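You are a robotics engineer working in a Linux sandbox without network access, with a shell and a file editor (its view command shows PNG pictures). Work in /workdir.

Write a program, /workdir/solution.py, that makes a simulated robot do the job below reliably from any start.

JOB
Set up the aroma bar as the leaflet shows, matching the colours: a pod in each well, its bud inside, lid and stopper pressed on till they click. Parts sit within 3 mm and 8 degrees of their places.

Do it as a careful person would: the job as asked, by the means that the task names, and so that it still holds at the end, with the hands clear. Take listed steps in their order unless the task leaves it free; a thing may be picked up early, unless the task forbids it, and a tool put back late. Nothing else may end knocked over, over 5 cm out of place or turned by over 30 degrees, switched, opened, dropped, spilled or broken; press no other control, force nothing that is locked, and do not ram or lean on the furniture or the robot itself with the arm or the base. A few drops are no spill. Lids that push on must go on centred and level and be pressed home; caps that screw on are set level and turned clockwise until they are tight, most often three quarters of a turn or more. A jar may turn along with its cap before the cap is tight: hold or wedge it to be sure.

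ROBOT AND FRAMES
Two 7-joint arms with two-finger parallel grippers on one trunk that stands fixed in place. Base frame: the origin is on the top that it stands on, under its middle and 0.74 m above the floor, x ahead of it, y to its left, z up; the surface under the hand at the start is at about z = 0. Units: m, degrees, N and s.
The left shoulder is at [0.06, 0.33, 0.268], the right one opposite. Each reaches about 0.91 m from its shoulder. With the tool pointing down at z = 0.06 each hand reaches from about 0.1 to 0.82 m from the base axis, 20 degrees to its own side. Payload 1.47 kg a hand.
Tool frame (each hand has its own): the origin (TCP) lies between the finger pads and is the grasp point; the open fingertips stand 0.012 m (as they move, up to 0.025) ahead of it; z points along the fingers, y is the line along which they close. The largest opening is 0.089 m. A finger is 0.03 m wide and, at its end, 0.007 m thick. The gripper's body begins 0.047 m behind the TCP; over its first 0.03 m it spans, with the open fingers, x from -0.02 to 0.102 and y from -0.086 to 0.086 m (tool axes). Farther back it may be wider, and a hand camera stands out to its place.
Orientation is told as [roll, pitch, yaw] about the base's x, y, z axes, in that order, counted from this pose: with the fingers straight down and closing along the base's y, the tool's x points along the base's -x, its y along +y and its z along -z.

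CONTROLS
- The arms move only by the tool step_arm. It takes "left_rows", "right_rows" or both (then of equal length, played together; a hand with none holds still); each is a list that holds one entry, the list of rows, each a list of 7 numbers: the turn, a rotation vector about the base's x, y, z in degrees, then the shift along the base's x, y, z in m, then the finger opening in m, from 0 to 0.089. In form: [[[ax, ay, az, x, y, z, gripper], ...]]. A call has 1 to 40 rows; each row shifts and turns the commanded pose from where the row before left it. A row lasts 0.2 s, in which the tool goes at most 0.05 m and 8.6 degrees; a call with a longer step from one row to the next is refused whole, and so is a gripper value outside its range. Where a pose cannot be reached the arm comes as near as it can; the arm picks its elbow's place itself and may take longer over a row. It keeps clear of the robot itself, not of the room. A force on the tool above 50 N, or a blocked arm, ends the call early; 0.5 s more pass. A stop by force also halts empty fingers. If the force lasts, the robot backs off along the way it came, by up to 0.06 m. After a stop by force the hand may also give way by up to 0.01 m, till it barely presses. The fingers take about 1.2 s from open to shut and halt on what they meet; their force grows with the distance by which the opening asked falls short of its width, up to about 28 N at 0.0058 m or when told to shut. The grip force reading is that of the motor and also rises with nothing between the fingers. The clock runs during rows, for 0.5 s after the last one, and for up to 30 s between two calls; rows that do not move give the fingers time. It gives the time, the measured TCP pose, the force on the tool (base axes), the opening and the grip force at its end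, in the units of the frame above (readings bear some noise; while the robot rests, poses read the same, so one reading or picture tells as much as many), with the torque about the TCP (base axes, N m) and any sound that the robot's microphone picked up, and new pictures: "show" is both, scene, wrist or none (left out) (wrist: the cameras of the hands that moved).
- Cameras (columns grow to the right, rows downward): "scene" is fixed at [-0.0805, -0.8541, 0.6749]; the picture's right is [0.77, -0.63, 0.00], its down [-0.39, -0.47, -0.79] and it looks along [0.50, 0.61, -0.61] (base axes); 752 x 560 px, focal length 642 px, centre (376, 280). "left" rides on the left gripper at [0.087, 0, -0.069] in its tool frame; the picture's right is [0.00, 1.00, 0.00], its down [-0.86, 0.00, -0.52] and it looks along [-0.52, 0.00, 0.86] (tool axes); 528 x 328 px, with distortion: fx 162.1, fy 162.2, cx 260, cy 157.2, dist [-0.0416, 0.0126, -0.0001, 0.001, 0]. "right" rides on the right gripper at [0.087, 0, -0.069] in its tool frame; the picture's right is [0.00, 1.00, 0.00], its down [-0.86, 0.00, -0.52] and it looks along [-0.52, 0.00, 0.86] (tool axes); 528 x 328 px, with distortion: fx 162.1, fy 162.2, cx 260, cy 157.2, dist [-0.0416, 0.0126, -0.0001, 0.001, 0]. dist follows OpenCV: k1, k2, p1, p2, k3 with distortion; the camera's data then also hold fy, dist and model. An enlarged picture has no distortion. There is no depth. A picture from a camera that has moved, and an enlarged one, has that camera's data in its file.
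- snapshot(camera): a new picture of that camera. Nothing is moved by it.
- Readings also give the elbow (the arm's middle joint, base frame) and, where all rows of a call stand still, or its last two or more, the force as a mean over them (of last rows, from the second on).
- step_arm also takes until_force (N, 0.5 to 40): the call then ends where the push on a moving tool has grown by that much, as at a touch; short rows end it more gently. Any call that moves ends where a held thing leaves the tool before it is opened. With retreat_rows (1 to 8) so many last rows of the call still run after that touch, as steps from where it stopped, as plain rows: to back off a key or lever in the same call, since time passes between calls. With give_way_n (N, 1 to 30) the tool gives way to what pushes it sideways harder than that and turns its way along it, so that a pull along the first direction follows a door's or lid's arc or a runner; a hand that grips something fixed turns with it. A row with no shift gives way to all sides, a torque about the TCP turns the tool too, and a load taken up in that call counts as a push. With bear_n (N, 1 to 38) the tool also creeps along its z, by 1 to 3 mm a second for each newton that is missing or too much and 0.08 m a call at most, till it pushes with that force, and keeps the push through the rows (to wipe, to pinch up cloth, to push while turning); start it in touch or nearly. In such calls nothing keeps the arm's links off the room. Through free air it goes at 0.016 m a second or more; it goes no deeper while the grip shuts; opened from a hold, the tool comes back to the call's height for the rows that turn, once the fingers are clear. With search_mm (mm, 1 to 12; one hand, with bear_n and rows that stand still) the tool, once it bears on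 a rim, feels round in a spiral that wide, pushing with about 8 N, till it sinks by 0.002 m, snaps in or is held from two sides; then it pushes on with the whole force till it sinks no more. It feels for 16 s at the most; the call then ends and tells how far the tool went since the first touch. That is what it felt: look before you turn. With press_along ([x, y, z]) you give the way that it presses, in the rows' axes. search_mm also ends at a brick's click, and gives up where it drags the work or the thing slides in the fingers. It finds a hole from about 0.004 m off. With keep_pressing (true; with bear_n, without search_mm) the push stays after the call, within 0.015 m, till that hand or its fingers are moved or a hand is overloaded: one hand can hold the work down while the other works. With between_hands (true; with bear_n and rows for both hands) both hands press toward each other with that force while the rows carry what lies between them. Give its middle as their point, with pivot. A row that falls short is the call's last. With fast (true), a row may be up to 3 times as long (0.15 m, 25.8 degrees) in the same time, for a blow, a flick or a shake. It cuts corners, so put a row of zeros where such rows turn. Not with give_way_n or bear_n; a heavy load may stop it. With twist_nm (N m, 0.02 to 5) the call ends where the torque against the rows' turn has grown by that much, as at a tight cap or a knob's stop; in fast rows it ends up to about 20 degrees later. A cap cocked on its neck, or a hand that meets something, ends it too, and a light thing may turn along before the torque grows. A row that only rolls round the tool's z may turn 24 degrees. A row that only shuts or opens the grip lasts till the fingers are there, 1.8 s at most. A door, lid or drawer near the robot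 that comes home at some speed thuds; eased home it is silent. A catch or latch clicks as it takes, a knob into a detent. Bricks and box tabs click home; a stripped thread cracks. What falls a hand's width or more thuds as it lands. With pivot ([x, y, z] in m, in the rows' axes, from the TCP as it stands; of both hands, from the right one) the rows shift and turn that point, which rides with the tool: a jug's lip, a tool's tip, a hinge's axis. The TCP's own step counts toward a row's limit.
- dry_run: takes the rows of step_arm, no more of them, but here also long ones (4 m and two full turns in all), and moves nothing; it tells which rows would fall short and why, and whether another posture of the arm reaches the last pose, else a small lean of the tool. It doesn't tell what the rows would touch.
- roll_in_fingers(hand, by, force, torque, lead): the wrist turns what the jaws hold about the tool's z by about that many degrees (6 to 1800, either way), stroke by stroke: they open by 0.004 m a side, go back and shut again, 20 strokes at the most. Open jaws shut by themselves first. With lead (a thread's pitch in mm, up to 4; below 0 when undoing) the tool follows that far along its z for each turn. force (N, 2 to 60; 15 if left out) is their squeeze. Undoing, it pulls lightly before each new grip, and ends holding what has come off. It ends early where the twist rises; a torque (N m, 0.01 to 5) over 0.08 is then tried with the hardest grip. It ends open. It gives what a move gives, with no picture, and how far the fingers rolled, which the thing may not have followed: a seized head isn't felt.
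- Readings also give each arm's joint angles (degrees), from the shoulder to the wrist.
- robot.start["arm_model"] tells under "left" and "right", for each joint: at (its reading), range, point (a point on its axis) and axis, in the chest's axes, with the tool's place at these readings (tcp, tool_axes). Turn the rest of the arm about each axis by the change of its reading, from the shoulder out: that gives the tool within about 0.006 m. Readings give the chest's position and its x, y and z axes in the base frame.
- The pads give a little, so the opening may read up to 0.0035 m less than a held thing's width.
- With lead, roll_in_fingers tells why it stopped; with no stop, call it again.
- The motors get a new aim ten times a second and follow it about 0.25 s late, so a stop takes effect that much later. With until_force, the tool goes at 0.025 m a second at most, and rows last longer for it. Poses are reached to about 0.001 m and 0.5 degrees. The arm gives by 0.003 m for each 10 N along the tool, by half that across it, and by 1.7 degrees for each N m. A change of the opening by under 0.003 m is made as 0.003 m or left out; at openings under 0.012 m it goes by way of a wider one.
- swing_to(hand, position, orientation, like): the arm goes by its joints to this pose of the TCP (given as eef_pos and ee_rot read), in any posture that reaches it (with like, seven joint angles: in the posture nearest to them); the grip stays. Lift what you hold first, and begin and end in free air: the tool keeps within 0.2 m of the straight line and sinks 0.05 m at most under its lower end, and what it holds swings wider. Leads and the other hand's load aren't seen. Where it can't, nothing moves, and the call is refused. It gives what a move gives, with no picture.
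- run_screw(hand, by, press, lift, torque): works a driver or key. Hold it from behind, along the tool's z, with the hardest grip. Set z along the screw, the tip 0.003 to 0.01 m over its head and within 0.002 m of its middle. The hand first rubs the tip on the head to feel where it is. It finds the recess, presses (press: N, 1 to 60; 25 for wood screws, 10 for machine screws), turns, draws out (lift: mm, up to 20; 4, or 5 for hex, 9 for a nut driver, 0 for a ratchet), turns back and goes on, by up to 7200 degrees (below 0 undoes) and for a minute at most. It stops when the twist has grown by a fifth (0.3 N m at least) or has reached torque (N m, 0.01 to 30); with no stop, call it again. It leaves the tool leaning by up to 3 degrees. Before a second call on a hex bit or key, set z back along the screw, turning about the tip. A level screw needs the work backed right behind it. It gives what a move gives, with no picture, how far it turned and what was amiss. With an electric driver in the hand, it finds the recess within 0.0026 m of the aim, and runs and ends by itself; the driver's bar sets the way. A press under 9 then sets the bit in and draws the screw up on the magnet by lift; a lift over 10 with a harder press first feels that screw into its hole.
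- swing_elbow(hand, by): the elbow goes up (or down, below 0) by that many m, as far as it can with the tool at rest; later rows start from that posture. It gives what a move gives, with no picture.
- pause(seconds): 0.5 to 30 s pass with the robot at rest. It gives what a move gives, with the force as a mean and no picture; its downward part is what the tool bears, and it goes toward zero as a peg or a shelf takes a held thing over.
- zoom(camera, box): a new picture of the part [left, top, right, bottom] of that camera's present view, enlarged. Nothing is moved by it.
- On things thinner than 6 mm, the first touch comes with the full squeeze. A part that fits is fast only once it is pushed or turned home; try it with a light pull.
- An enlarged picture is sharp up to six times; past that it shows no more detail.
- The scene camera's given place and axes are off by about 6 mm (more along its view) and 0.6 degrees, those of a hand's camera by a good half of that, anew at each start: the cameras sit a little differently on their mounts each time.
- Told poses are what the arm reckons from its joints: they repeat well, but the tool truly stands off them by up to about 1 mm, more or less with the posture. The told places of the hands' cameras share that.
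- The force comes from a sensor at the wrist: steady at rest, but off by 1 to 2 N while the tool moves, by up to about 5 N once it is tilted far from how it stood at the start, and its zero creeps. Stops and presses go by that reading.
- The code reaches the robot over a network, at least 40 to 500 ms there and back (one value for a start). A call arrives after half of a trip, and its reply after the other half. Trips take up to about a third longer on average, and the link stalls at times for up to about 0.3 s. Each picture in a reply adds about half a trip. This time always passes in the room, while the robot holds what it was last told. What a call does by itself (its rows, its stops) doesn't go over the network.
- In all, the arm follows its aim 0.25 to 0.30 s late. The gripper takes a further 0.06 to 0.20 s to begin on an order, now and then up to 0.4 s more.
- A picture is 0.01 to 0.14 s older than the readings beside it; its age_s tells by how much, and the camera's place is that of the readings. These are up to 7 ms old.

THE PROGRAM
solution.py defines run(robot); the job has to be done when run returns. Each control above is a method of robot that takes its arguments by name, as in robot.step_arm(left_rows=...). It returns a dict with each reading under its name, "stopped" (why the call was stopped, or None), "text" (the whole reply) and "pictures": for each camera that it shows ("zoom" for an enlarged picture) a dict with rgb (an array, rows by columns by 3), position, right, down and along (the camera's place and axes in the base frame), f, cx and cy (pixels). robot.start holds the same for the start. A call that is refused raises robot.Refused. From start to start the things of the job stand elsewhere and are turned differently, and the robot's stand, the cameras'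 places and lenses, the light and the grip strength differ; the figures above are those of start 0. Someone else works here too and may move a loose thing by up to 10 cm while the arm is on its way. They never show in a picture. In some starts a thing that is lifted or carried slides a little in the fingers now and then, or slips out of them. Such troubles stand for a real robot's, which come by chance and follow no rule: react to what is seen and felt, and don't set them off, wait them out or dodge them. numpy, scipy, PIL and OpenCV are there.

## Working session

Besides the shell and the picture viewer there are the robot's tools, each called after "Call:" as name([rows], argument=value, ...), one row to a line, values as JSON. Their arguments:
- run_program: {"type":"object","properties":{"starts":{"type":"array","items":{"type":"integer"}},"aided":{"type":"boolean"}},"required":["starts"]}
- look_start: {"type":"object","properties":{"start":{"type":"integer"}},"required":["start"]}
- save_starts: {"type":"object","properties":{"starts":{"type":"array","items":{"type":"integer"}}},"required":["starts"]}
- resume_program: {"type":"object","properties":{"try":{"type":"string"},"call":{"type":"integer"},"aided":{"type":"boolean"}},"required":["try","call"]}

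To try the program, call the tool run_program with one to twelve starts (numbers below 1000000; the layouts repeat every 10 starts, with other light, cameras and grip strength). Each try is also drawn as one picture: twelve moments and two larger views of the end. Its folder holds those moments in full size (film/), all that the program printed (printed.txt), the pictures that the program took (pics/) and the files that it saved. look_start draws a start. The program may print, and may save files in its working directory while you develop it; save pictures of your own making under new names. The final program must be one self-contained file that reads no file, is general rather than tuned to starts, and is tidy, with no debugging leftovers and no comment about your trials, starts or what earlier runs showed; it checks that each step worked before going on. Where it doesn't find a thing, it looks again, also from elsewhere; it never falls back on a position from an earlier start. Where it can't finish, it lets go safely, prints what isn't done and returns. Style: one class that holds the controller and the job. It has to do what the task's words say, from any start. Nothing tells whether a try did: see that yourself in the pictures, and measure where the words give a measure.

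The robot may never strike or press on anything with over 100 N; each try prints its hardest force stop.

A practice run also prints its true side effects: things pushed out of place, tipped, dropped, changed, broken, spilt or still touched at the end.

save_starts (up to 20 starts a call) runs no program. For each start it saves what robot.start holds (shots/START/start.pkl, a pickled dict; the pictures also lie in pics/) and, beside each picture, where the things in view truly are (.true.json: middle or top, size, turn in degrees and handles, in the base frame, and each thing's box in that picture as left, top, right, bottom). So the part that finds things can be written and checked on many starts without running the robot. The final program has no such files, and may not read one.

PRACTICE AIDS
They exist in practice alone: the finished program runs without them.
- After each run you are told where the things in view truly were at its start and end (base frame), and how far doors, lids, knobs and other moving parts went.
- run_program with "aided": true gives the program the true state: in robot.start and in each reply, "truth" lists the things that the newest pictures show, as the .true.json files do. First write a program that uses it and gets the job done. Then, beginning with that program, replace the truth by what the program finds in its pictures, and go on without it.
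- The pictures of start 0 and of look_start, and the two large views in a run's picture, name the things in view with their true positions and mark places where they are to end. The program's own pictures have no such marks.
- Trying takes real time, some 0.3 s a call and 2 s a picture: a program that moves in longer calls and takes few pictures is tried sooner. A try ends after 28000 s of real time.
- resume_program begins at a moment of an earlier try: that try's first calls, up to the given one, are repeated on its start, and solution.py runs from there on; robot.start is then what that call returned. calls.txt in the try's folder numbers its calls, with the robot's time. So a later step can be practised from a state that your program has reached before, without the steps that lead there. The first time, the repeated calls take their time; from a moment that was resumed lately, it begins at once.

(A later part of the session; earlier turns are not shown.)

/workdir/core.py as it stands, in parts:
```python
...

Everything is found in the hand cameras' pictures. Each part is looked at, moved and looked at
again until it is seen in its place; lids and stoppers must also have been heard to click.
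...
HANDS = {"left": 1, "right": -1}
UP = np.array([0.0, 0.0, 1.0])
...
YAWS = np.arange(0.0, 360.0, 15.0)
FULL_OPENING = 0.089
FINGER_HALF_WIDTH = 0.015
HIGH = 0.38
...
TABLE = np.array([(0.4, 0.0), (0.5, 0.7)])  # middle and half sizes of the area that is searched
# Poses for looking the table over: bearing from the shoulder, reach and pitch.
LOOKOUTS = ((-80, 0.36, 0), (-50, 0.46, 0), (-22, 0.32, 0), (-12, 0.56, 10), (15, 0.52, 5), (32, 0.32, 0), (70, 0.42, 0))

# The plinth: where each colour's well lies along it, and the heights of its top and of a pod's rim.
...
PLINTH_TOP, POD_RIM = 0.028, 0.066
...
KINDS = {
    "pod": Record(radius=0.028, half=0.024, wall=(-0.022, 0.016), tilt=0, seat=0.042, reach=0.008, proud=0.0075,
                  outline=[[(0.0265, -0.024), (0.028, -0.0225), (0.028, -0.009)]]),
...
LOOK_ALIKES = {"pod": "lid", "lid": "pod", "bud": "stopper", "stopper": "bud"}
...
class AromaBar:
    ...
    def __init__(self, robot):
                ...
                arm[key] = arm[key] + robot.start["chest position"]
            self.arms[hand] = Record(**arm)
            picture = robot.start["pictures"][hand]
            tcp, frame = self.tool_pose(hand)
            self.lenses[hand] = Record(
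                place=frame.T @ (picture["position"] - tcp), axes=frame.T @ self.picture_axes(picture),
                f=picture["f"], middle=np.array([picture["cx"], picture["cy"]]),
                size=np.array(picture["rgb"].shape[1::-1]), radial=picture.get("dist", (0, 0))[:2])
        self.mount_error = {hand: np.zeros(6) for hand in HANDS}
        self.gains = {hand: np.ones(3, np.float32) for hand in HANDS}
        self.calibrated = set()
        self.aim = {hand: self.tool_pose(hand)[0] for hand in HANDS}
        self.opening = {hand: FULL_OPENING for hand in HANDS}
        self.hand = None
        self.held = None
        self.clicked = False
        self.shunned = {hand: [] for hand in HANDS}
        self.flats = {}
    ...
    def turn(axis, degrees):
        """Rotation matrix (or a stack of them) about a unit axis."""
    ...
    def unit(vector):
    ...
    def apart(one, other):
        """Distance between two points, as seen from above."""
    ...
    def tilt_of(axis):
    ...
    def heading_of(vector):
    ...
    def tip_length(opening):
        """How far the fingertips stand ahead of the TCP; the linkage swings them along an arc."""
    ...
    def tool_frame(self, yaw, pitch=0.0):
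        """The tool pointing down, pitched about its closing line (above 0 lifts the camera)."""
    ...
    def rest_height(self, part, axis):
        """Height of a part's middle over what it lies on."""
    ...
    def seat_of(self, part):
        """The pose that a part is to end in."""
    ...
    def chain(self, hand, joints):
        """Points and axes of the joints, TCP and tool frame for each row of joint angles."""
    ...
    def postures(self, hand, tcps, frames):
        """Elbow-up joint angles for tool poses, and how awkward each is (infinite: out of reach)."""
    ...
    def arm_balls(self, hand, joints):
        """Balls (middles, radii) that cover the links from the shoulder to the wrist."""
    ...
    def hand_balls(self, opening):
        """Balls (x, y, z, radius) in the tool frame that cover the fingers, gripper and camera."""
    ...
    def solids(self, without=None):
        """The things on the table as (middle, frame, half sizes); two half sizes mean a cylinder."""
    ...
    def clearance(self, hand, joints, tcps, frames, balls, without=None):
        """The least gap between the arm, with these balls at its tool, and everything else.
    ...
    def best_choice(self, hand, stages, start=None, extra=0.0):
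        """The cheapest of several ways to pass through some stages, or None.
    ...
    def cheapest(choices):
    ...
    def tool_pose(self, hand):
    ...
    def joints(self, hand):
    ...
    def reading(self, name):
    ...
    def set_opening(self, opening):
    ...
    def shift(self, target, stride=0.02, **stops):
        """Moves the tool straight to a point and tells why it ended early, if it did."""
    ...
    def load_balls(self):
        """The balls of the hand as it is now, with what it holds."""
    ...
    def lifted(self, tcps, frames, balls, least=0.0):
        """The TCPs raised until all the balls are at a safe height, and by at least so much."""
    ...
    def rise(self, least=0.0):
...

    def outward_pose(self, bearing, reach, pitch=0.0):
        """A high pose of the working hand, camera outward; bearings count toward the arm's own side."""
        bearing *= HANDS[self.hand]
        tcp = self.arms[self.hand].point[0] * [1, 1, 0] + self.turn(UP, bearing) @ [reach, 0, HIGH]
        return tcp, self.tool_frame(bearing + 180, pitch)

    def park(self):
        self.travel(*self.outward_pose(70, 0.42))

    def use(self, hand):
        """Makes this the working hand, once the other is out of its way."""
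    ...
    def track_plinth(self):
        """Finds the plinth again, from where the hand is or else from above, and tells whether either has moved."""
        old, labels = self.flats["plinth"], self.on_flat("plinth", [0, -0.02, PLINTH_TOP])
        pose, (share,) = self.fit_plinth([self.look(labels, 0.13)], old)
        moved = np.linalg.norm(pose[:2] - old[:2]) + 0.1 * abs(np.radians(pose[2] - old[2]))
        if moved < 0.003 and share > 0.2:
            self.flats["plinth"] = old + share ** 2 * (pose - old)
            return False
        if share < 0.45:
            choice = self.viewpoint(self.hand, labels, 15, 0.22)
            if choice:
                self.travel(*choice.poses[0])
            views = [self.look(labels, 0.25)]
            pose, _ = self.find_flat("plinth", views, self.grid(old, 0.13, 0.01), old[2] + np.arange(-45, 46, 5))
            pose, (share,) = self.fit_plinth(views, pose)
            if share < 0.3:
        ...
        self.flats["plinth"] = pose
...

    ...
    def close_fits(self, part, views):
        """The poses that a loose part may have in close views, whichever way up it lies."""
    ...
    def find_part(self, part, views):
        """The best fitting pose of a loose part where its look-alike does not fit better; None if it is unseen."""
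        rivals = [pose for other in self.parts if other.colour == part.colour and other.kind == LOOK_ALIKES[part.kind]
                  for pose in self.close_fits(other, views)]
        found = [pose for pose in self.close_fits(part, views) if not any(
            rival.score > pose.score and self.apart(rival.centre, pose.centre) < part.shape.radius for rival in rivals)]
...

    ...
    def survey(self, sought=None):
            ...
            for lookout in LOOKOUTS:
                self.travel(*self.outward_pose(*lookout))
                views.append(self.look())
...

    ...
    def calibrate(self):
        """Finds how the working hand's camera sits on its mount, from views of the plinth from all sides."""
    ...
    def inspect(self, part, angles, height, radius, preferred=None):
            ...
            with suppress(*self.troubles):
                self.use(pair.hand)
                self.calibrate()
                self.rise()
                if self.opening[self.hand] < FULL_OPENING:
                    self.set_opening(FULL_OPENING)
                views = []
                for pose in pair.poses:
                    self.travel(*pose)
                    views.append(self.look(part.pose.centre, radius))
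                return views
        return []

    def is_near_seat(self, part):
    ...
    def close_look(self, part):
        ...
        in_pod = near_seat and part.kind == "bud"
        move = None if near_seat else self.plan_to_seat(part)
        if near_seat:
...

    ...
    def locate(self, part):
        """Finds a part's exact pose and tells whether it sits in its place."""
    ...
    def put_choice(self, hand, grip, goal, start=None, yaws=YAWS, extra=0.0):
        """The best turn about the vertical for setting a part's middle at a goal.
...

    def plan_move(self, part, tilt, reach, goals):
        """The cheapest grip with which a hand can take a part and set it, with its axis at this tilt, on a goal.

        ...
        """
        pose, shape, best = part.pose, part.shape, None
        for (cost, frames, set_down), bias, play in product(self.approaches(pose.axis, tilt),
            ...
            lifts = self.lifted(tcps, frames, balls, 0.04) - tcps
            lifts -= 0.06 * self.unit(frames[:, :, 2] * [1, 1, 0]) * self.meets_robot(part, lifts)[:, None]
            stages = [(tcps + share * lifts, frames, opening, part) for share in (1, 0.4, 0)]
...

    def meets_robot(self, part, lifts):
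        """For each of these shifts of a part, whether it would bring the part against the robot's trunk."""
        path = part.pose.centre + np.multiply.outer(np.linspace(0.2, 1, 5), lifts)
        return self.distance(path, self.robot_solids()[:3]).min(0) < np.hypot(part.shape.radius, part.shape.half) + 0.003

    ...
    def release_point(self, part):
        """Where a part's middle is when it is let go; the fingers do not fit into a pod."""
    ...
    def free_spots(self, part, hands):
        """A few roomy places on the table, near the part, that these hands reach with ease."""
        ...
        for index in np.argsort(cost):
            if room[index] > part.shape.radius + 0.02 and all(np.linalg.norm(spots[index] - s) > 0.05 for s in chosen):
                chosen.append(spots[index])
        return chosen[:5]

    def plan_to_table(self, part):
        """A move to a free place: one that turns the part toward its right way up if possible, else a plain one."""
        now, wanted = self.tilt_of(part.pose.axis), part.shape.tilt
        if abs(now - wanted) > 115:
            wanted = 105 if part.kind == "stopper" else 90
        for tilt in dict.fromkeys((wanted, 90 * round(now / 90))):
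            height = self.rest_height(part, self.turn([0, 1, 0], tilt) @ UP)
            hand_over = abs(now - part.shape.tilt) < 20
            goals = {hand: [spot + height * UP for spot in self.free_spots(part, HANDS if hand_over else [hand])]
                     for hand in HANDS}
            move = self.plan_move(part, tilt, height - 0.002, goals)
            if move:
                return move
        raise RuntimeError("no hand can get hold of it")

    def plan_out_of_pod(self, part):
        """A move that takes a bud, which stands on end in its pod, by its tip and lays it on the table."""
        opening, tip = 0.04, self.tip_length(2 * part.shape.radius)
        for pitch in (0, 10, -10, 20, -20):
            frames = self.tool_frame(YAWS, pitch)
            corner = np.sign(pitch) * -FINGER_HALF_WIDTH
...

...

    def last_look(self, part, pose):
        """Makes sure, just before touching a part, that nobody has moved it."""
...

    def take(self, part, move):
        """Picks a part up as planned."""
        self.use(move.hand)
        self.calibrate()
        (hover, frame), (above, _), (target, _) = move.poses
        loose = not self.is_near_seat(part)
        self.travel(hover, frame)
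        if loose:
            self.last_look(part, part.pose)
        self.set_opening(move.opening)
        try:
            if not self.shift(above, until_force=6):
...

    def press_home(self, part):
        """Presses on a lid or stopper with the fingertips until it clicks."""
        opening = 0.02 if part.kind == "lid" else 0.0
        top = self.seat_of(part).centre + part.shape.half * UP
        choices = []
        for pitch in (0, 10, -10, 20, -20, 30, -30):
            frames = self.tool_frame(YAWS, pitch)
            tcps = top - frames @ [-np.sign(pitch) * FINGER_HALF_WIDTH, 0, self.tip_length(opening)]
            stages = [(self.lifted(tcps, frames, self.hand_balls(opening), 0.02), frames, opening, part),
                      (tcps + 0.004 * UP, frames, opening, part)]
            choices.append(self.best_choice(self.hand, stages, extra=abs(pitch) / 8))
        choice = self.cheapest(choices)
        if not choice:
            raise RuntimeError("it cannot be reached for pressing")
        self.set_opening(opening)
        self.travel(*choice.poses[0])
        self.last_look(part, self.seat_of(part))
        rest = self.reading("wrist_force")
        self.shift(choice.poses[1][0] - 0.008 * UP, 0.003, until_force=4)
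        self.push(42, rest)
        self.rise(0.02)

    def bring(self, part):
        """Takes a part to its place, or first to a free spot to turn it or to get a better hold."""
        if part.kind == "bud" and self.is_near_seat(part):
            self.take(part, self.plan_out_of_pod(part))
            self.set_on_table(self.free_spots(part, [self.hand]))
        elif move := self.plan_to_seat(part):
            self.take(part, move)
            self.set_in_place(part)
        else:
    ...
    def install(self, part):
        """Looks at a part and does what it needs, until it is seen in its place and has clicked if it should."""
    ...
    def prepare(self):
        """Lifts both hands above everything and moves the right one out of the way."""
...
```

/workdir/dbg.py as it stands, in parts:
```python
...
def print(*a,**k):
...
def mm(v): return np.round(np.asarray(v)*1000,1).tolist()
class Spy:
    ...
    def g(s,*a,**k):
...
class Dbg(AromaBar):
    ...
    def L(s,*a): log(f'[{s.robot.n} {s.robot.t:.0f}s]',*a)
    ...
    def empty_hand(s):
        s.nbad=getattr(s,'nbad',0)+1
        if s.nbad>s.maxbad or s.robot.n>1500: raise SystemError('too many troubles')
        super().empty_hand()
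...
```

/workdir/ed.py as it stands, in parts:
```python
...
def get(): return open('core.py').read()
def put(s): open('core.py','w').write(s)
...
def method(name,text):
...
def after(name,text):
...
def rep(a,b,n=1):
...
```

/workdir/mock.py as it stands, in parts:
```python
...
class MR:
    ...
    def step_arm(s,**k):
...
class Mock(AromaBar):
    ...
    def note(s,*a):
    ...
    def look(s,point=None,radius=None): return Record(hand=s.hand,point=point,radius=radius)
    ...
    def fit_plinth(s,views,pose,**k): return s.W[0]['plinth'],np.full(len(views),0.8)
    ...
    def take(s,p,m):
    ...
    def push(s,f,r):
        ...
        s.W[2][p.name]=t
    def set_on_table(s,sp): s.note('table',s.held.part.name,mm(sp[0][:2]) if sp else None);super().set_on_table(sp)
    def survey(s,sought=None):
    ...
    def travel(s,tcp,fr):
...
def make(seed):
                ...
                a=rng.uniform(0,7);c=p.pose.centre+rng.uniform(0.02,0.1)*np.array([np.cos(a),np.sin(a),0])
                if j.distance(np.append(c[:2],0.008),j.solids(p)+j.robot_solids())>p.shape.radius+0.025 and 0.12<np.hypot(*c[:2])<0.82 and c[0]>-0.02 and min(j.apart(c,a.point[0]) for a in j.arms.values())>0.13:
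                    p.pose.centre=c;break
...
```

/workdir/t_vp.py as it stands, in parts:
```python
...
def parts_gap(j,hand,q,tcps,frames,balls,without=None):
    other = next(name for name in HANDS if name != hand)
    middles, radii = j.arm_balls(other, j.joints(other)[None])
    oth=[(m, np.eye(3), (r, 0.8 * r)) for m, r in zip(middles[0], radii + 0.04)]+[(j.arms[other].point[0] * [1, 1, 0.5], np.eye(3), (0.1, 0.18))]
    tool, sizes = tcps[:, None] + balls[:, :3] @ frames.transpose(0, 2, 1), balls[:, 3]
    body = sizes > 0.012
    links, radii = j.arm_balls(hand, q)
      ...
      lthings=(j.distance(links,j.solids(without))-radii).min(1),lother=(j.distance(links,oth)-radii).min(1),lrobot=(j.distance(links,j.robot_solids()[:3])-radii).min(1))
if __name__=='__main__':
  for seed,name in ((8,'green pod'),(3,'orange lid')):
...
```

```bash
cd /workdir && for f in runs/037_*/log.txt; do echo $f; sed 's/ gf .*//; s/\.0,/,/g; s/\.0]/]/g; s/^\[[0-9]* [0-9]*s\]//' $f | cut -c1-130 | head -50; done
```

```text
runs/037_start10/log.txt
 DROP B45 z 0.034 74 [-3, -8]
  SWEEP 0 z 0.034 74 [-4, -8] True [-4.1, -12.5, 0.7] [ 0.3 -0.1 -0.4] [4, 10, 0]
  DIP 0 z 0.034 74 [-4, -8] True [1.3, 4.1, 0.5] [ 0.  -0.3  0. ] [4, 10, 0]
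  SWEEP 1 z 0.026 60 [-2, -4] False [1.5, 3, -0.2] [ 0.2 -0.5  0.1] [4, 11, 0]
 DROP B35 z 0.034 108 [-3, -7]
  SWEEP 0 z 0.026 120 [-1, -4] False [1.5, 2.4, -0.4] [ 0.  -0.3  0.3] [-1, 0, 0]
 DROP B40 z 0.034 90 [8, 8]
  SWEEP 0 z 0.034 57 [-3, -9] False [-2, -2, 0.5] [-0.4  0.2  0.1] [0, 0, 0]
  DIP 0 z 0.034 56 [-3, -8] True [-2.4, -2.6, -0.2] [0.  0.3 0.5] [0, -1, 0]
  SWEEP 1 z 0.034 90 [2, 2] False [0.7, 3.3, 0.6] [ 0.3 -0.5  1.9] [2, 13, 0]
  DIP 1 z 0.034 90 [2, 5] True [0.9, 3.9, -5.8] [0.2 0.1 1.5] [1, 12, 0]
  SWEEP 2 z 0.034 51 [-2, -7] False [-1.3, -2.6, -0.3] [0.3 0.2 0.2] [1, 12, 0]
  DIP 2 z 0.034 50 [-2, -7] True [-1.3, -3.5, -2.3] [-0.1 -0.1  1.2] [0, 12, 0]
  [188] STOP stopped in row 11 (left hand): the held thing left the tool; the commanded pose is now the measured  [([0.4502, 0.357
Traceback (most recent call last):
  File "solution.py", line 1636, in run
    try: job.run()
         ~~~~~~~^^
  File "solution.py", line 1691, in run
    s.rows([at(p,d,0.012) for p,d in zip(np.linspace(-48,25,12),np.linspace(0,0.09,12))]+[at(p,0.09) for p in np.linspace(28,64,10
    ~~~~~~^^^^^^^^^^^^^^^^^^^^^^^^^^^^^^^^^^^^^^^^^^^^^^^^^^^^^^^^^^^^^^^^^^^^^^^^^^^^^^^^^^^^^^^^^^^^^^^^^^^^^^^^^^^^^^^^^^^^^^^^
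  File "solution.py", line 1647, in rows
    e=s.take_reply(s.robot.step_arm(left_rows=[np.array(rows).tolist()],until_force=12),p);assert not e,e
                                                                                                  ^^^^^
AssertionError: stopped in row 11 (left hand): the held thing left the tool; the commanded pose is now the measured one

runs/037_start30/log.txt
 DROP B45 z 0.034 90 [-3, 8]
  SWEEP 0 z 0.026 0 [0, -3] False [1.1, -3, -0.2] [ 0.3  0.3 -0.4] [1, -1, 0]
 DROP B35 z 0.034 90 [2, 7]
  SWEEP 0 z 0.03 63 [2, -4] False [0, -2.8, -0.3] [ 0.1  0.1 -0.3] [0, 0, 0]
  DIP 0 z 0.026 60 [1, -4] False [-0.5, -3.6, -7.5] [0.3 0.  0.6] [0, 0, 0]
 DROP B40 z 0.034 73 [-6, -6]
  SWEEP 0 z 0.03 64 [-3, -3] False [2.3, 2.5, -0.2] [0.2 0.2 0.2] [1, 1, 0]
  DIP 0 z 0.03 64 [-3, -3] False [2.3, 3.3, -7.5] [0.3 0.5 0.2] [1, 1, 0]
  SWEEP 1 z 0.03 64 [-3, -3] False [2.7, 2.3, 0] [-0.2 -0.7  0.5] [1, 1, 0]
  DIP 1 z 0.03 64 [-3, -3] False [3.3, 2.1, -8.1] [0.4 0.2 0. ] [1, 1, 0]
  SWEEP 2 z 0.03 64 [-3, -3] False [2.5, 2.1, -0.2] [ 0.2 -0.4  0.4] [1, 1, 0]
  DIP 2 z 0.03 64 [-3, -3] False [3, 2.6, -7.2] [ 0.  -0.1  0. ] [1, 1, 0]
 DROP B45 z 0.035 88 [2, 8]
  SWEEP 0 z 0.034 105 [0, -8] False [-0.2, -3, 0.5] [ 0.1 -0.2  1.3] [0, 0, 0]
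  DIP 0 z 0.034 106 [0, -8] True [0.1, -4.2, 0.7] [0.3 0.3 0.2] [0, 0, 0]
  SWEEP 1 z 0.026 120 [0, -2] False [0.2, 2.6, -0.4] [-0.1  0.2  0.2] [0, 6, 0]
  [259] STOP stopped in row 1 (left hand): the held thing left the tool; the commanded pose is now the measured o [([0.4484, 0.419
 DROP B35 z 0.026 0 [5, 0]
  [298] STOP stopped in row 1 (left hand): the held thing left the tool; the commanded pose is now the measured o [([0.432, 0.4087
 DROP B40 z 0.035 59 [-7, 6]
  SWEEP 0 z 0.034 90 [0, 0] False [2.9, -1.9, 0.5] [-0.5 -0.1  0.8] [6, -1, 0]
  DIP 0 z 0.034 90 [0, 0] True [3.4, -2.5, 2.8] [0.2 0.2 0.3] [6, -1, 0]
  SWEEP 1 z 0.026 119 [-5, 0] False [-0.2, -2.7, 0] [ 0.   0.6 -0.1] [6, -1, 0]
  [358] STOP stopped in row 1 (left hand): the held thing left the tool; the commanded pose is now the measured o [([0.4509, 0.398
 DROP B45 z 0.025 60 [-6, 2]
  [409] STOP stopped in row 1 (left hand): the held thing left the tool; the commanded pose is now the measured o [([0.4686, 0.413
 DROP B35 z 0.026 119 [-2, -2]
Traceback (most recent call last):
  File "solution.py", line 1636, in run
    try: job.run()
         ~~~~~~~^^
  File "solution.py", line 1691, in run
    s.rows([at(p,d,0.012) for p,d in zip(np.linspace(-48,25,12),np.linspace(0,0.09,12))]+[at(p,0.09) for p in np.linspace(28,64,10
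    ~~~~~~^^^^^^^^^^^^^^^^^^^^^^^^^^^^^^^^^^^^^^^^^^^^^^^^^^^^^^^^^^^^^^^^^^^^^^^^^^^^^^^^^^^^^^^^^^^^^^^^^^^^^^^^^^^^^^^^^^^^^^^^
  File "solution.py", line 1647, in rows
    e=s.take_reply(s.robot.step_arm(left_rows=[np.array(rows).tolist()],until_force=12),p);assert not e,e
                                                                                                  ^^^^^
AssertionError: stopped in row 18 (left hand): the force on the tool changed by as much as was asked; the commanded pose now lies 

runs/037_start40/log.txt
  [7] STOP stopped in row 3 (left hand): the held thing left the tool; the commanded pose is now the measured o [([0.4823, 0.1609,
  [30] STOP stopped in row 1 (left hand): the held thing left the tool; the commanded pose is now the measured o [([0.3301, 0.2634
 DROP B45 z 0.034 90 [-7, -4]
  SWEEP 0 z 0.026 120 [-3, 5] False [3, 0.8, 0.1] [-1.  -0.2 -0.5] [32, -110, 0]
REFUSED step_arm {'left_rows': [[[-7.0001976436689874, -0.11236288447410014, 0.04313207022243775, -0.03199999999999997, 0.11260910
Traceback (most recent call last):
  File "solution.py", line 1636, in run
    try: job.run()
         ~~~~~~~^^
  File "solution.py", line 1691, in run
    s.rows([at(p,d,0.012) for p,d in zip(np.linspace(-48,25,12),np.linspace(0,0.09,12))]+[at(p,0.09) for p in np.linspace(28,64,10
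    ~~~~~~^^^^^^^^^^^^^^^^^^^^^^^^^^^^^^^^^^^^^^^^^^^^^^^^^^^^^^^^^^^^^^^^^^^^^^^^^^^^^^^^^^^^^^^^^^^^^^^^^^^^^^^^^^^^^^^^^^^^^^^^
  File "solution.py", line 1647, in rows
    e=s.take_reply(s.robot.step_arm(left_rows=[np.array(rows).tolist()],until_force=12),p);assert not e,e
                   ~~~~~~~~~~~~~~~~^^^^^^^^^^^^^^^^^^^^^^^^^^^^^^^^^^^^^^^^^^^^^^^^^^^^
  File "solution.py", line 1547, in f
    try: r=getattr(s._r,name)(**k)
           ~~~~~~~~~~~~~~~~~~^^^^^
Refused: row 1 steps farther than a row can; nothing moved
```

```bash
cd /workdir
python3 - <<'E'
from ed import *
method('plan_out_of_pod','''
    def plan_touch(self, hands, part, points, opening, extra=0.0):
        """The cheapest way to bring the fingertips' lowest edge over some points, and then just short of each."""
        choices = []
        for hand, pitch in product(hands, (0, 10, -10, 20, -20, 30, -30)):
            frames = self.tool_frame(YAWS, pitch)
            tcps = [point - frames @ [-np.sign(pitch) * FINGER_HALF_WIDTH, 0, self.tip_length(opening)] for point in points]
            tcps = [self.lifted(tcps[0], frames, self.hand_balls(opening), 0.02)] + [tcp + 0.004 * UP for tcp in tcps]
            choices.append(self.best_choice(hand, [(tcp, frames, opening, part) for tcp in tcps], None, extra + abs(pitch) / 8))
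        if not any(choices):
            raise RuntimeError("the fingertips cannot reach it")
        return self.cheapest(choices)
''')
method('press_home','''
    def press_home(self, part):
        """Presses on a lid or stopper with the fingertips until it clicks."""
        opening = 0.02 if part.kind == "lid" else 0.0
        touch = self.plan_touch(HANDS, part, [self.seat_of(part).centre + part.shape.half * UP], opening)
        self.hover(touch, opening)
        self.last_look(part, self.seat_of(part))
        rest = self.reading("wrist_force")
        self.shift(touch.poses[1][0] - 0.008 * UP, 0.003, until_force=4)
        self.push(42, rest)
        self.rise(0.02)

    def topple(self, part):
        """Tips over a bud that stands on end in its pod: the shut fingers feel for the rim and stroke just above it."""
        middle = np.append(self.seat_of(part).centre[:2], POD_RIM)
        heading = self.heading_of(part.pose.centre - middle) + 15
        outward = self.turn(UP, heading)[:, 0]
        touch = self.plan_touch(HANDS, self.sibling(part, "pod"), [middle + reach * outward for reach in (-0.026, 0.044)],
                                0.0, np.abs(np.cos(np.radians(YAWS - heading))))
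        (hover, frame), (rim, _), (start, _) = touch.poses
        self.hover(touch, 0.0)
        self.shift(rim - 0.007 * UP, 0.0015, until_force=4)
        start = np.append(start[:2], self.reading("eef_pos")[2] + 0.001)
        for point in (hover, np.append(start[:2], hover[2]), start):
            self.shift(point, until_force=5)
        lead = np.abs(outward @ frame[:, :2]) @ [FINGER_HALF_WIDTH, FINGER_THICKNESS]
        self.shift(start - (0.053 - lead) * outward, 0.001, until_force=3)
        self.shift(self.reading("eef_pos") + 0.002 * outward + 0.01 * UP, 0.004)
        self.rise(0.02)
''')
rep('''    def last_look(self, part, pose):''','''    def hover(self, choice, opening):
        """Takes the chosen hand, with this opening, to the first of its poses."""
        self.use(choice.hand)
        self.calibrate()
        self.rise()
        if self.opening[self.hand] != opening:
            self.set_opening(opening)
        self.travel(*choice.poses[0])

    def last_look(self, part, pose):''')
rep('''                self.use(pair.hand)
                self.calibrate()
                self.rise()
                if self.opening[self.hand] < FULL_OPENING:
                    self.set_opening(FULL_OPENING)
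                views = []
                for pose in pair.poses:
                    self.travel(*pose)
                    views.append(self.look(part.pose.centre, radius))
                return views
''','''                self.hover(pair, FULL_OPENING)
                view = self.look(part.pose.centre, radius)
                self.travel(*pair.poses[1])
                return [view, self.look(part.pose.centre, radius)]
''')
rep('''        self.use(move.hand)
        self.calibrate()
        (hover, frame), (above, _), (target, _) = move.poses
        loose = not self.is_near_seat(part)
        self.travel(hover, frame)
        if loose:
            self.last_look(part, part.pose)
        self.set_opening(move.opening)
''','''        (hover, _), (above, _), (target, _) = move.poses
        loose = not self.is_near_seat(part)
        self.hover(move, move.opening)
        if loose:
            self.last_look(part, part.pose)
''')
rep('''            self.take(part, self.plan_out_of_pod(part))
            self.set_on_table(self.free_spots(part, [self.hand]))
''','''            self.topple(part)
''')
rep('FINGER_HALF_WIDTH = 0.015','FINGER_HALF_WIDTH, FINGER_THICKNESS = 0.015, 0.007')
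rep('''        rivals = [pose for other in self.parts if other.colour == part.colour and other.kind == LOOK_ALIKES[part.kind]
                  for pose in self.close_fits(other, views)]
''','''        rivals = self.close_fits(self.sibling(part, LOOK_ALIKES[part.kind]), views)
''')
after('seat_of','''
    def sibling(self, part, kind):
        """The part of this kind that has the same colour."""
        return next(other for other in self.parts if (other.kind, other.colour) == (kind, part.colour))
''')
rep('reach=0.008, proud=0.0075','reach=0.008, proud=0.0085')
rep('''        pose, (share,) = self.fit_plinth([self.look(labels, 0.13)], old)
        moved = np.linalg.norm(pose[:2] - old[:2]) + 0.1 * abs(np.radians(pose[2] - old[2]))
        if moved < 0.003 and share > 0.2:
            self.flats["plinth"] = old + share ** 2 * (pose - old)
            return False
        if share < 0.45:
''','''        view = self.look(labels, 0.13)
        pose, (share,) = self.fit_plinth([view], old)
        moved = self.apart(pose, old) + 0.1 * abs(np.radians(pose[2] - old[2]))
        trust = share * self.unit(view.place - labels)[2]
        if moved < 0.006 - 0.003 * trust and share > 0.2:
            self.flats["plinth"] = old + 0.6 * trust ** 2 * (pose - old)
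            return False
        if trust < 0.45:
''')
s=get().replace('def plan_touch(self, hands, part','def plan_touch(self, part').replace('product(hands, (0, 10','product(HANDS, (0, 10').replace('plan_touch(HANDS, ','plan_touch(');put(s)
s=open('mock.py').read()
s=s.replace("    def set_on_table(s,sp)","""    def topple(s,p):
        super().topple(p);t=s.W[2][p.name];t.centre=s.seat_of(p).centre;t.axis=np.array([1.,0,0]);s.note('take topple',s.hand,round(s.tilt_of(-s.tool_pose(s.hand)[1][:,2])))
    def set_on_table(s,sp)""")
open('mock.py','w').write(s)
E
python3 -c "import core"; cut -c1-330 m2.txt | grep -E "FAIL|\|"; wc -l m2.txt
```

```text
111: FAIL n=623 cpu=132 PRINT Not done: violet lid, violet stopper.
116: ok n=372 cpu=30 noway left [176.6, -139.4, 90.5] -> [196.6, -175.0, 119.8] | PRINT The orange pod: there is no clear way for the arm.
118: FAIL n=178 cpu=41 noway right [89.0, 122.1, 90.5] -> [80.0, 160.0, 107.7] | PRINT The orange bud: there is no clear way for the arm. | noway right [91.5, 113.0, 90.5] -> [80.0, 160.0, 107.7] | PRINT The orange bud: there is no clear way for the arm. | noway right [91.5, 113.0, 90.5] -> [80.0, 160.0, 107.7] | PRINT The orang
125: ok n=365 cpu=63 PRINT The green lid: no hand can get hold of it. | PRINT The green lid: no hand can get hold of it. | PRINT The green lid: no hand can get hold of it. | survey | noway right [60.9, -111.5, 90.5] -> [-45.9, -143.7, 90.5]
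126: FAIL n=84 cpu=38 noway right [170.2, 178.2, 88.0] -> [151.1, 186.4, 91.2] | PRINT The green pod: there is no clear way for the arm. | noway right [170.2, 178.2, 88.0] -> [151.1, 186.4, 91.2] | PRINT The green pod: there is no clear way for the arm. | noway right [170.2, 178.2, 88.0] -> [151.3, 186.5, 90.2] | PRINT The green
128: FAIL n=146 cpu=32 noway right [89.0, 122.1, 90.5] -> [80.0, 160.0, 107.7] | PRINT The green bud: there is no clear way for the arm. | noway right [91.5, 113.0, 90.5] -> [80.0, 160.0, 107.7] | PRINT The green bud: there is no clear way for the arm. | noway right [91.5, 113.0, 90.5] -> [80.0, 160.0, 107.7] | PRINT The green b
131: FAIL n=618 cpu=146 noway right [51.0, 136.2, 98.5] -> [-0.1, 167.3, 116.4] | PRINT The orange lid: there is no clear way for the arm. | noway right [51.0, 136.2, 98.5] -> [-0.1, 167.3, 116.4] | PRINT The orange lid: there is no clear way for the arm. | noway right [51.0, 136.2, 98.5] -> [-0.1, 167.3, 116.4] | PRINT The oran
135: FAIL n=382 cpu=67 noway right [258.6, 252.0, 112.5] -> [197.1, 218.3, 131.7] | PRINT The orange stopper: there is no clear way for the arm. | noway right [248.4, 266.1, 112.5] -> [197.1, 218.3, 131.7] | PRINT The orange stopper: there is no clear way for the arm. | noway right [249.5, 267.3, 112.5] -> [182.4, 209.8, 131.2] 
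36 m2.txt
```

```bash
cd /workdir && pkill -f mock.py; python3 - <<'E'
from ed import *
method('plan_to_table','''
    def plan_to_table(self, part):
        """A move to a free place: one that turns the part toward its right way up, or else one for a better hold."""
        now, wanted = self.tilt_of(part.pose.axis), part.shape.tilt
        if abs(now - wanted) > 115:
            wanted = 105 if part.kind == "stopper" else 90
        for tilt in dict.fromkeys((wanted, 90 * round(now / 90))):
            axis = self.turn([0, 1, 0], tilt) @ UP
            height = self.rest_height(part, axis)
            if abs(now - tilt) >= 20:
                goals = {hand: [spot + height * UP for spot in self.free_spots(part, [hand])] for hand in HANDS}
            else:
                spots = [spot + height * UP for spot in self.free_spots(part, HANDS)]
                spots = [spot for spot in spots if self.apart(spot, part.pose.centre) > 0.03]
                spots.sort(key=lambda spot: not self.plan_to_seat(part, Record(centre=spot, axis=axis)))
                goals = dict.fromkeys(HANDS, spots)
            if move := self.plan_move(part, part.pose, tilt, height - 0.002, goals):
                return move
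        raise RuntimeError("no hand can get hold of it")
''')
method('plan_to_seat','''
    def plan_to_seat(self, part, pose):
        """A move that takes a part from this pose straight to its place, or None."""
        if abs(self.tilt_of(pose.axis) - part.shape.tilt) >= 20:
            return None
        return self.plan_move(part, pose, part.shape.tilt, part.shape.reach, dict.fromkeys(HANDS, [self.release_point(part)]))
''')
rep('self.plan_to_seat(part)','self.plan_to_seat(part, part.pose)',2)
rep('def plan_move(self, part, tilt, reach, goals)','def plan_move(self, part, pose, tilt, reach, goals)')
rep('pose, shape, best = part.pose, part.shape, None','shape, best = part.shape, None')
rep('self.meets_robot(part, lifts)','self.meets_robot(part, pose, lifts)',2)
rep('def meets_robot(self, part, lifts)','def meets_robot(self, part, pose, lifts)')
rep('path = part.pose.centre + np','path = pose.centre + np')
rep('''all(np.linalg.norm(spots[index] - s) > 0.05 for s in chosen):
                chosen.append(spots[index])
        return chosen[:5]''','''all(self.apart(spots[index], s) > 0.07 for s in chosen):
                chosen.append(spots[index])
        return chosen[:8]''')
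E
export OMP_NUM_THREADS=1 OPENBLAS_NUM_THREADS=1; timeout 570 python3 mock.py "[47,45,111,116,118,125,126,128,131,135]" | cut -c1-400
```

```text
47: FAIL n=469 cpu=340 PRINT Not done: violet lid, violet stopper.
45: ok n=285 cpu=30 
111: FAIL n=581 cpu=375 PRINT Not done: violet lid, violet stopper.
116: ok n=350 cpu=27 
118: ok n=439 cpu=40 
125: ok n=374 cpu=77 PRINT The green lid: no hand can get hold of it. | PRINT The green lid: no hand can get hold of it. | PRINT The green lid: no hand can get hold of it. | survey | noway right [60.9, -111.5, 90.5] -> [-45.9, -143.7, 90.5]
126: ok n=353 cpu=30 
128: ok n=384 cpu=30 
131: ok n=413 cpu=49 
135: ok n=407 cpu=45 
```

```bash
cd /workdir && cat > t_dbg.py <<'E'
from t_vp import *
def show(j):
    old=j.best_choice
    def bc(hand,stages,*a,**k):
        out=[]
        for tcps,frames,op,wo in stages:
            q,st=j.postures(hand,tcps,frames);g=parts_gap(j,hand,q,tcps,frames,j.hand_balls(op),wo)
            out.append(''.join('-' if not np.isfinite(st[i]) else (min(g,key=lambda k:g[k][i]).replace('lthings','T').replace('lother','O').replace('lrobot','R')[0] if min(v[i] for v in g.values())<0 else '.') for i in range(len(q))))
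        print(hand,round(j.tilt_of(-frames[0][:,2])),mm(tcps[0]),out);return old(hand,stages,*a,**k)
    j.best_choice=bc
def until(seed,name):
    j=make(seed);core.print=lambda *a:None;j.prepare();j.survey()
    for p in j.parts:
        if p.name==name: j.locate(p);return j,p
        j.install(p)
if __name__=='__main__':
    j,p=until(int(sys.argv[1]),sys.argv[2]);print(p.pose,j.flats,j.clutter,[(q.name,mm(q.pose.centre)) for q in j.parts if not q.placed]);show(j)
    if len(sys.argv)>3: j.plan_to_table(p)
    else: j.plan_to_seat(p,p.pose)
E
export OMP_NUM_THREADS=1; python3 t_dbg.py 47 "violet lid" | head -8 & python3 t_dbg.py 125 "green lid" t 2>&1| grep -v ^left | head -24 > /tmp/b; wait; cat /tmp/b
```

```text
namespace(centre=array([ 0.33088608, -0.14357123,  0.007     ]), axis=array([0., 0., 1.]), seated=False) {'plinth': array([ 0.349,  0.359, 50.615]), 'leaflet': array([ 5.220e-01,  1.270e-01, -1.332e+02]), 'block': array([3.14e-01, 2.20e-02, 4.56e+01]), 'dish': array([ 0.434,  0.187, 46.95 ])} [array([0.84, 0.23]), array([ 0.24, -0.37])] [('violet lid', [330.9, -143.6, 7.0]), ('green stopper', [386.0, 40.0, 11.0]), ('orange stopper', [263.4, 183.5, 11.0]), ('violet stopper', [455.3, 329.1, 11.0])]
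left 0 [330.9, -143.6, 23.6] ['OOOOOOOOOOOOOOOOOOOO-OOO', 'OOOOOOOOOOOOOOOOOOOO-OOO', 'OOOOOOOOOOOOOOOOOOOO-OOO']
right 0 [330.9, -143.6, 23.6] ['..-...........t.........', '..-...........tt........', '..-...........tt........']
right 0 [400.0, 440.0, 87.6] ['------------------------', '------------------------']
left 0 [330.9, -143.6, 23.6] ['OOOOOOOOOOOOOOOOOOOO-OOO', 'OOOOOOOOOOOOOOOOOOOO-OOO', 'OOOOOOOOOOOOOOOOOOOO-OOO']
right 0 [330.9, -143.6, 23.6] ['..-...........t.........', '..-...........tt........', '..-...........tt........']
right 0 [400.0, 440.0, 87.6] ['------------------------', '------------------------']
left 0 [338.9, -143.6, 23.6] ['OOOOOOOOOOOOOOOOOOOO-OOO', 'OOOOOOOOOOOOOOOOOOOO-OOO', 'OOOOOOOOOOOOOOOOOOOO-OOO']
namespace(centre=array([ 0.00545889, -0.14529939,  0.007     ]), axis=array([0., 0., 1.]), seated=False) {'plinth': array([2.95000e-01, 1.26000e-01, 2.20666e+02]), 'leaflet': array([ 5.0300e-01,  9.0000e-03, -1.3285e+02]), 'block': array([ 0.315, -0.049, 44.9  ]), 'dish': array([ 0.465,  0.074, 47.6  ])} [array([0.85, 0.16]), array([ 0.23, -0.45]), array([ 0.01, -0.03])] [('green lid', [5.5, -145.3, 7.0]), ('orange lid', [142.0, -84.4, 7.0]), ('violet lid', [297.9, -213.0, 7.0]), ('green stopper', [160.4, 170.3, 10.5]), ('orange stopper', [156.1, -17.4, 11.0]), ('violet stopper', [80.4, -192.8, 11.0])]
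right 0 [100.0, 20.0, 23.6] ['OOOOOO-OOOOOOOOOOOOOOOOO', 'OOOOOO-OOOOOOOOOOOOOOOOO', 'OOOOOO-OOOOOOOOOOOOOOOOO']
right 0 [100.0, 20.0, 23.6] ['OOOOOO-OOOOOOOOOOOOOOOOO', 'OOOOOO-OOOOOOOOOOOOOOOOO', 'OOOOOO-OOOOOOOOOOOOOOOOO']
right 0 [108.0, 20.0, 23.6] ['OOOOOO-OOOOOOOOOOOOOOOOO', 'OOOOOO-OOOOOOOOOOOOOOOOO', 'OOOOOO-OOOOOOOOOOOOOOOOO']
right 0 [108.0, 20.0, 23.6] ['OOOOOO-OOOOOOOOOOOOOOOOO', 'OOOOOO-OOOOOOOOOOOOOOOOO', 'OOOOOO-OOOOOOOOOOOOOOOOO']
right 0 [92.0, 20.0, 23.6] ['OOOOOO-OOOOOOOOOOOOOOOOO', 'OOOOOO-OOOOOOOOOOOOOOOOO', 'OOOOOO-OOOOOOOOOOOOOOOOO']
right 0 [92.0, 20.0, 23.6] ['OOOOOO-OOOOOOOOOOOOOOOOO', 'OOOOOO-OOOOOOOOOOOOOOOOO', 'OOOOOO-OOOOOOOOOOOOOOOOO']
right 10 [94.2, 20.0, 25.9] ['OOOOO--OOOOOOOoooooooOOO', 'OOOOO--OOOOOOOooooooooOO', 'OOOOO--OOOOOOOOO----OOOO']
right 10 [94.2, 20.0, 25.9] ['OOOOO--OOOOOOOoooooooOOO', 'OOOOO--OOOOOOOooooooooOO', 'OOOOO--OOOOOOOOO----OOOO']
right 10 [111.5, 20.0, 25.9] ['OOOOO--OOOOOOOoooooooOOO', 'OOOOO--OOOOOOOooooooooOO', 'OOOOO--OOOOOOOOO----OOOO']
right 10 [111.5, 20.0, 25.9] ['OOOOO--OOOOOOOoooooooOOO', 'OOOOO--OOOOOOOooooooooOO', 'OOOOO--OOOOOOOOO----OOOO']
right 10 [95.3, 20.0, 26.2] ['OOOOO--OOOOOOOoooooooOOO', 'OOOOO--OOOOOOOooooooooOO', 'OOOOO--OOOOOOOOO----OOOO']
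right 10 [95.3, 20.0, 26.2] ['OOOOO--OOOOOOOoooooooOOO', 'OOOOO--OOOOOOOooooooooOO', 'OOOOO--OOOOOOOOO----OOOO']
right 10 [105.8, 20.0, 25.9] ['OOoooooooOOOOOOOOOOOOOOO', 'OOooooooooOOOOOOOOOOOOOO', 'OOOO----OOOOOOOOOOOOOOOO']
right 10 [105.8, 20.0, 25.9] ['OOoooooooOOOOOOOOOOOOOOO', 'OOooooooooOOOOOOOOOOOOOO', 'OOOO----OOOOOOOOOOOOOOOO']
right 10 [104.7, 20.0, 26.2] ['OOoooooooOOOOOOOOOOOOOOO', 'OOooooooooOOOOOOOOOOOOOO', 'OOOO----OOOOOOOOOOOOOOOO']
right 10 [104.7, 20.0, 26.2] ['OOoooooooOOOOOOOOOOOOOOO', 'OOooooooooOOOOOOOOOOOOOO', 'OOOO----OOOOOOOOOOOOOOOO']
right 10 [88.5, 20.0, 25.9] ['OOoooooooOOOOOOOOOOOOOOO', 'OOooooooooOOOOOOOOOOOOOO', 'OOOO----OOOOOOOOOOOOOOOO']
right 10 [88.5, 20.0, 25.9] ['OOoooooooOOOOOOOOOOOOOOO', 'OOooooooooOOOOOOOOOOOOOO', 'OOOO----OOOOOOOOOOOOOOOO']
right 20 [95.2, 20.0, 27.5] ['OOOOO--OOOOOOOoooooooOOO', 'OOOOO--OOOOOOOOO----OOOO', 'OOOOO--OOOOOOOO------OOO']
right 20 [95.2, 20.0, 27.5] ['OOOOO--OOOOOOOoooooooOOO', 'OOOOO--OOOOOOOOO----OOOO', 'OOOOO--OOOOOOOO------OOO']
right 20 [99.0, 20.0, 27.7] ['OOOOO--OOOOOOOooo--ooOOO', 'OOOOO--OOOOOOOOO----OOOO', 'OOOOO--OOOOOOOO------OOO']
right 20 [99.0, 20.0, 27.7] ['OOOOO--OOOOOOOooo--ooOOO', 'OOOOO--OOOOOOOOO----OOOO', 'OOOOO--OOOOOOOO------OOO']
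right 20 [104.8, 20.0, 27.5] ['OOoooooooOOOOOOOOOOOOOOO', 'OOOO----OOOOOOOOOOOOOOOO', 'OOO------OOOOOOOOOOOOOOO']Exception ignored on flushing sys.stdout:
BrokenPipeError: [Errno 32] Broken pipe
```

```bash
cd /workdir && python3 - <<'E'
from ed import *
rep('''        other = next(name for name in HANDS if name != hand)
        middles, radii = self.arm_balls(other, self.joints(other)[None])
        things = self.solids(without) + [(m, np.eye(3), (r, 0.8 * r)) for m, r in zip(middles[0], radii + 0.04)]
        things.append((self.arms[other].point[0] * [1, 1, 0.5], np.eye(3), (0.1, 0.18)))
''','''        things = self.solids(without) + next(self.parked[other] for other in HANDS if other != hand)
''')
after('robot_solids','''
    def parked_solids(self, hand):
        """The room that an arm needs while it is parked, with a margin."""
        tcp, frame = self.outward_pose(hand, *PARKED)
        middles, radii = self.arm_balls(hand, self.postures(hand, tcp[None], frame[None])[0])
        found = [(middle, np.eye(3), (radius, 0.8 * radius)) for middle, radius in zip(middles[0], radii + 0.04)]
        return found + [(self.arms[hand].point[0] * [1, 1, 0.5], np.eye(3), (0.1, 0.18))]
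''')
method('outward_pose','''
    def outward_pose(self, hand, bearing, reach, pitch):
        """A high pose of a hand, camera outward; bearings count toward the arm's own side."""
        bearing *= HANDS[hand]
        tcp = self.arms[hand].point[0] * [1, 1, 0] + self.turn(UP, bearing) @ [reach, 0, HIGH]
        return tcp, self.tool_frame(bearing + 180, pitch)
''')
rep('self.outward_pose(70, 0.42)','self.outward_pose(self.hand, *PARKED)',2)
rep('self.outward_pose(*lookout)','self.outward_pose(self.hand, *lookout)')
rep('''# Poses for looking the table over: bearing from the shoulder, reach and pitch.
LOOKOUTS = ((-80, 0.36, 0), (-50, 0.46, 0), (-22, 0.32, 0), (-12, 0.56, 10), (15, 0.52, 5), (32, 0.32, 0), (70, 0.42, 0))
''','''# Poses for waiting and for looking the table over: bearing from the shoulder, reach and pitch.
PARKED = (70, 0.42, 0)
LOOKOUTS = ((-80, 0.36, 0), (-50, 0.46, 0), (-22, 0.32, 0), (-12, 0.56, 10), (15, 0.52, 5), (32, 0.32, 0), PARKED)
''')
rep('''        self.mount_error = {hand: np.zeros(6) for hand in HANDS}
''','''        self.parked = {hand: self.parked_solids(hand) for hand in HANDS}
        self.mount_error = {hand: np.zeros(6) for hand in HANDS}
''')
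s=open('t_vp.py').read();import re
s=re.sub(r'    oth=.*','    oth=j.parked[other]',s);open('t_vp.py','w').write(s)
E
export OMP_NUM_THREADS=1 OPENBLAS_NUM_THREADS=1; timeout 570 python3 mock.py "[47,111,125]+list(range(10))" -v | sed 's/take //g; s/ cost [0-9.]*//g; s/ tilt//g' | cut -c1-420
```

```text
47: ok n=313 cpu=25 green pod left 10 | green lid left 10 | orange lid right 20
111: ok n=395 cpu=50 orange pod right 55 | table orange pod [660.0, -460.0] | orange pod right 55 | table orange pod [660.0, -460.0] | orange pod right 10 | violet pod right 55 | table violet pod [520.0, -400.0] | violet pod right 20 | orange bud right 10 | stands orange bud | topple right 10 | violet bud right 10 | green lid left 55 | table green lid [280.0, 140.0] | green lid left 55 | table green lid [300.0, 160.0
125: ok n=343 cpu=32 noway right [60.9, -111.5, 90.5] -> [-45.9, -143.7, 90.5] | green lid right 10 | green stopper right 50 | table green stopper [200.0, -60.0] | green stopper right 15 | table green stopper [320.0, -180.0] | green stopper right 55 | table green stopper [320.0, -180.0] | violet stopper right 30
0: ok n=342 cpu=19 green stopper right 10 | violet stopper right 50 | table violet stopper [340.0, -460.0] | violet stopper right 15 | table violet stopper [320.0, 60.0] | violet stopper right 55 | table violet stopper [320.0, 60.0]
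1: ok n=332 cpu=36 green pod left 20 | orange pod left 10 | orange bud left 10 | green lid right 10 | orange lid right 10 | violet lid left 10 | orange stopper right 10
2: ok n=278 cpu=22 green pod right 20 | orange pod right 10 | violet lid right 10
3: ok n=282 cpu=31 green pod right 20 | orange pod right 10 | green bud right 10 | green lid right 20 | orange lid right 20 | green stopper right 20
4: ok n=271 cpu=28 green pod right 20 | orange pod right 20 | green bud right 10 | green lid right 20 | green stopper right 20
5: ok n=297 cpu=31 noway right [54.9, -109.4, 90.5] -> [-60.0, -122.8, 90.5] | green lid right 0 | violet lid right 20 | violet stopper right 20
6: ok n=278 cpu=19 violet pod right 10
7: ok n=311 cpu=22 green pod left 10 | orange stopper left 10
8: ok n=294 cpu=21 green pod right 30 | violet pod left 30
9: ok n=270 cpu=14 green pod right 10
```

```bash
cd /workdir && cat > T5.py <<'E'
class T(Dbg):
    maxbad=16
    def __init__(s,r):
        super().__init__(r);s.rng=np.random.default_rng(int(r.start['pictures']['left']['rgb'].sum()))
        s.todrop={p.name for p in s.parts if s.rng.random()<0.4};s.tostand={p.name for p in s.parts if p.kind=='bud' and p.name not in s.todrop}
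    def plan_to_seat(s,p,pose):
        if p.name in s.tostand and not p.handled:
            m=s.plan_move(p,pose,30,p.shape.reach,dict.fromkeys(HANDS,[s.release_point(p)]))
            if m: return m
        return super().plan_to_seat(p,pose)
    def carry_to_seat(s,p):
        if p.name in s.todrop:
            s.todrop.remove(p.name);put=s.put_choice(s.hand,s.held,s.release_point(p));tcp,fr=put.poses[0]
            k=min(s.rng.uniform(0.1,1.3),1);q=s.joints(s.hand)*(1-k)+k*s.postures(s.hand,tcp[None],fr[None])[0][0]
            _,_,t,f=s.chain(s.hand,q[None]);t[0,2]=max(tcp[2],s.aim[s.hand][2])
            if s.clearance(s.hand,s.postures(s.hand,t,f)[0],t,f,s.load_balls(),p)[0]>0.005: s.travel(t[0],f[0])
            s.L('  INJECT drop',p.name,round(k,2),mm(s.tool_pose(s.hand)[0]));o=s.opening[s.hand]
            s.robot.step_arm(**{s.hand+'_rows':[[[0]*6+[2*p.shape.radius+0.008]]]});s.set_opening(o)
        return super().carry_to_seat(p)
    @tag
    def topple(s,p):
        super().topple(p);s.L('  topple',s.hand,round(s.tilt_of(-s.tool_pose(s.hand)[1][:,2])))
    def shift(s,t,*a,**k):
        e=super().shift(t,*a,**k)
        if s.robot.tags[-1:] and s.robot.tags[-1].startswith('topple') and e: s.L('    stop',mm(s.reading('eef_pos')-t),k)
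        return e
JOB=T
E
sed -i 's/s.robot.n>1500/s.robot.n>1800/' dbg.py; cat core.py dbg.py T5.py > solution.py; python3 -c "import solution"; cp core.py core_v5.py
```

```text
(no output)
```

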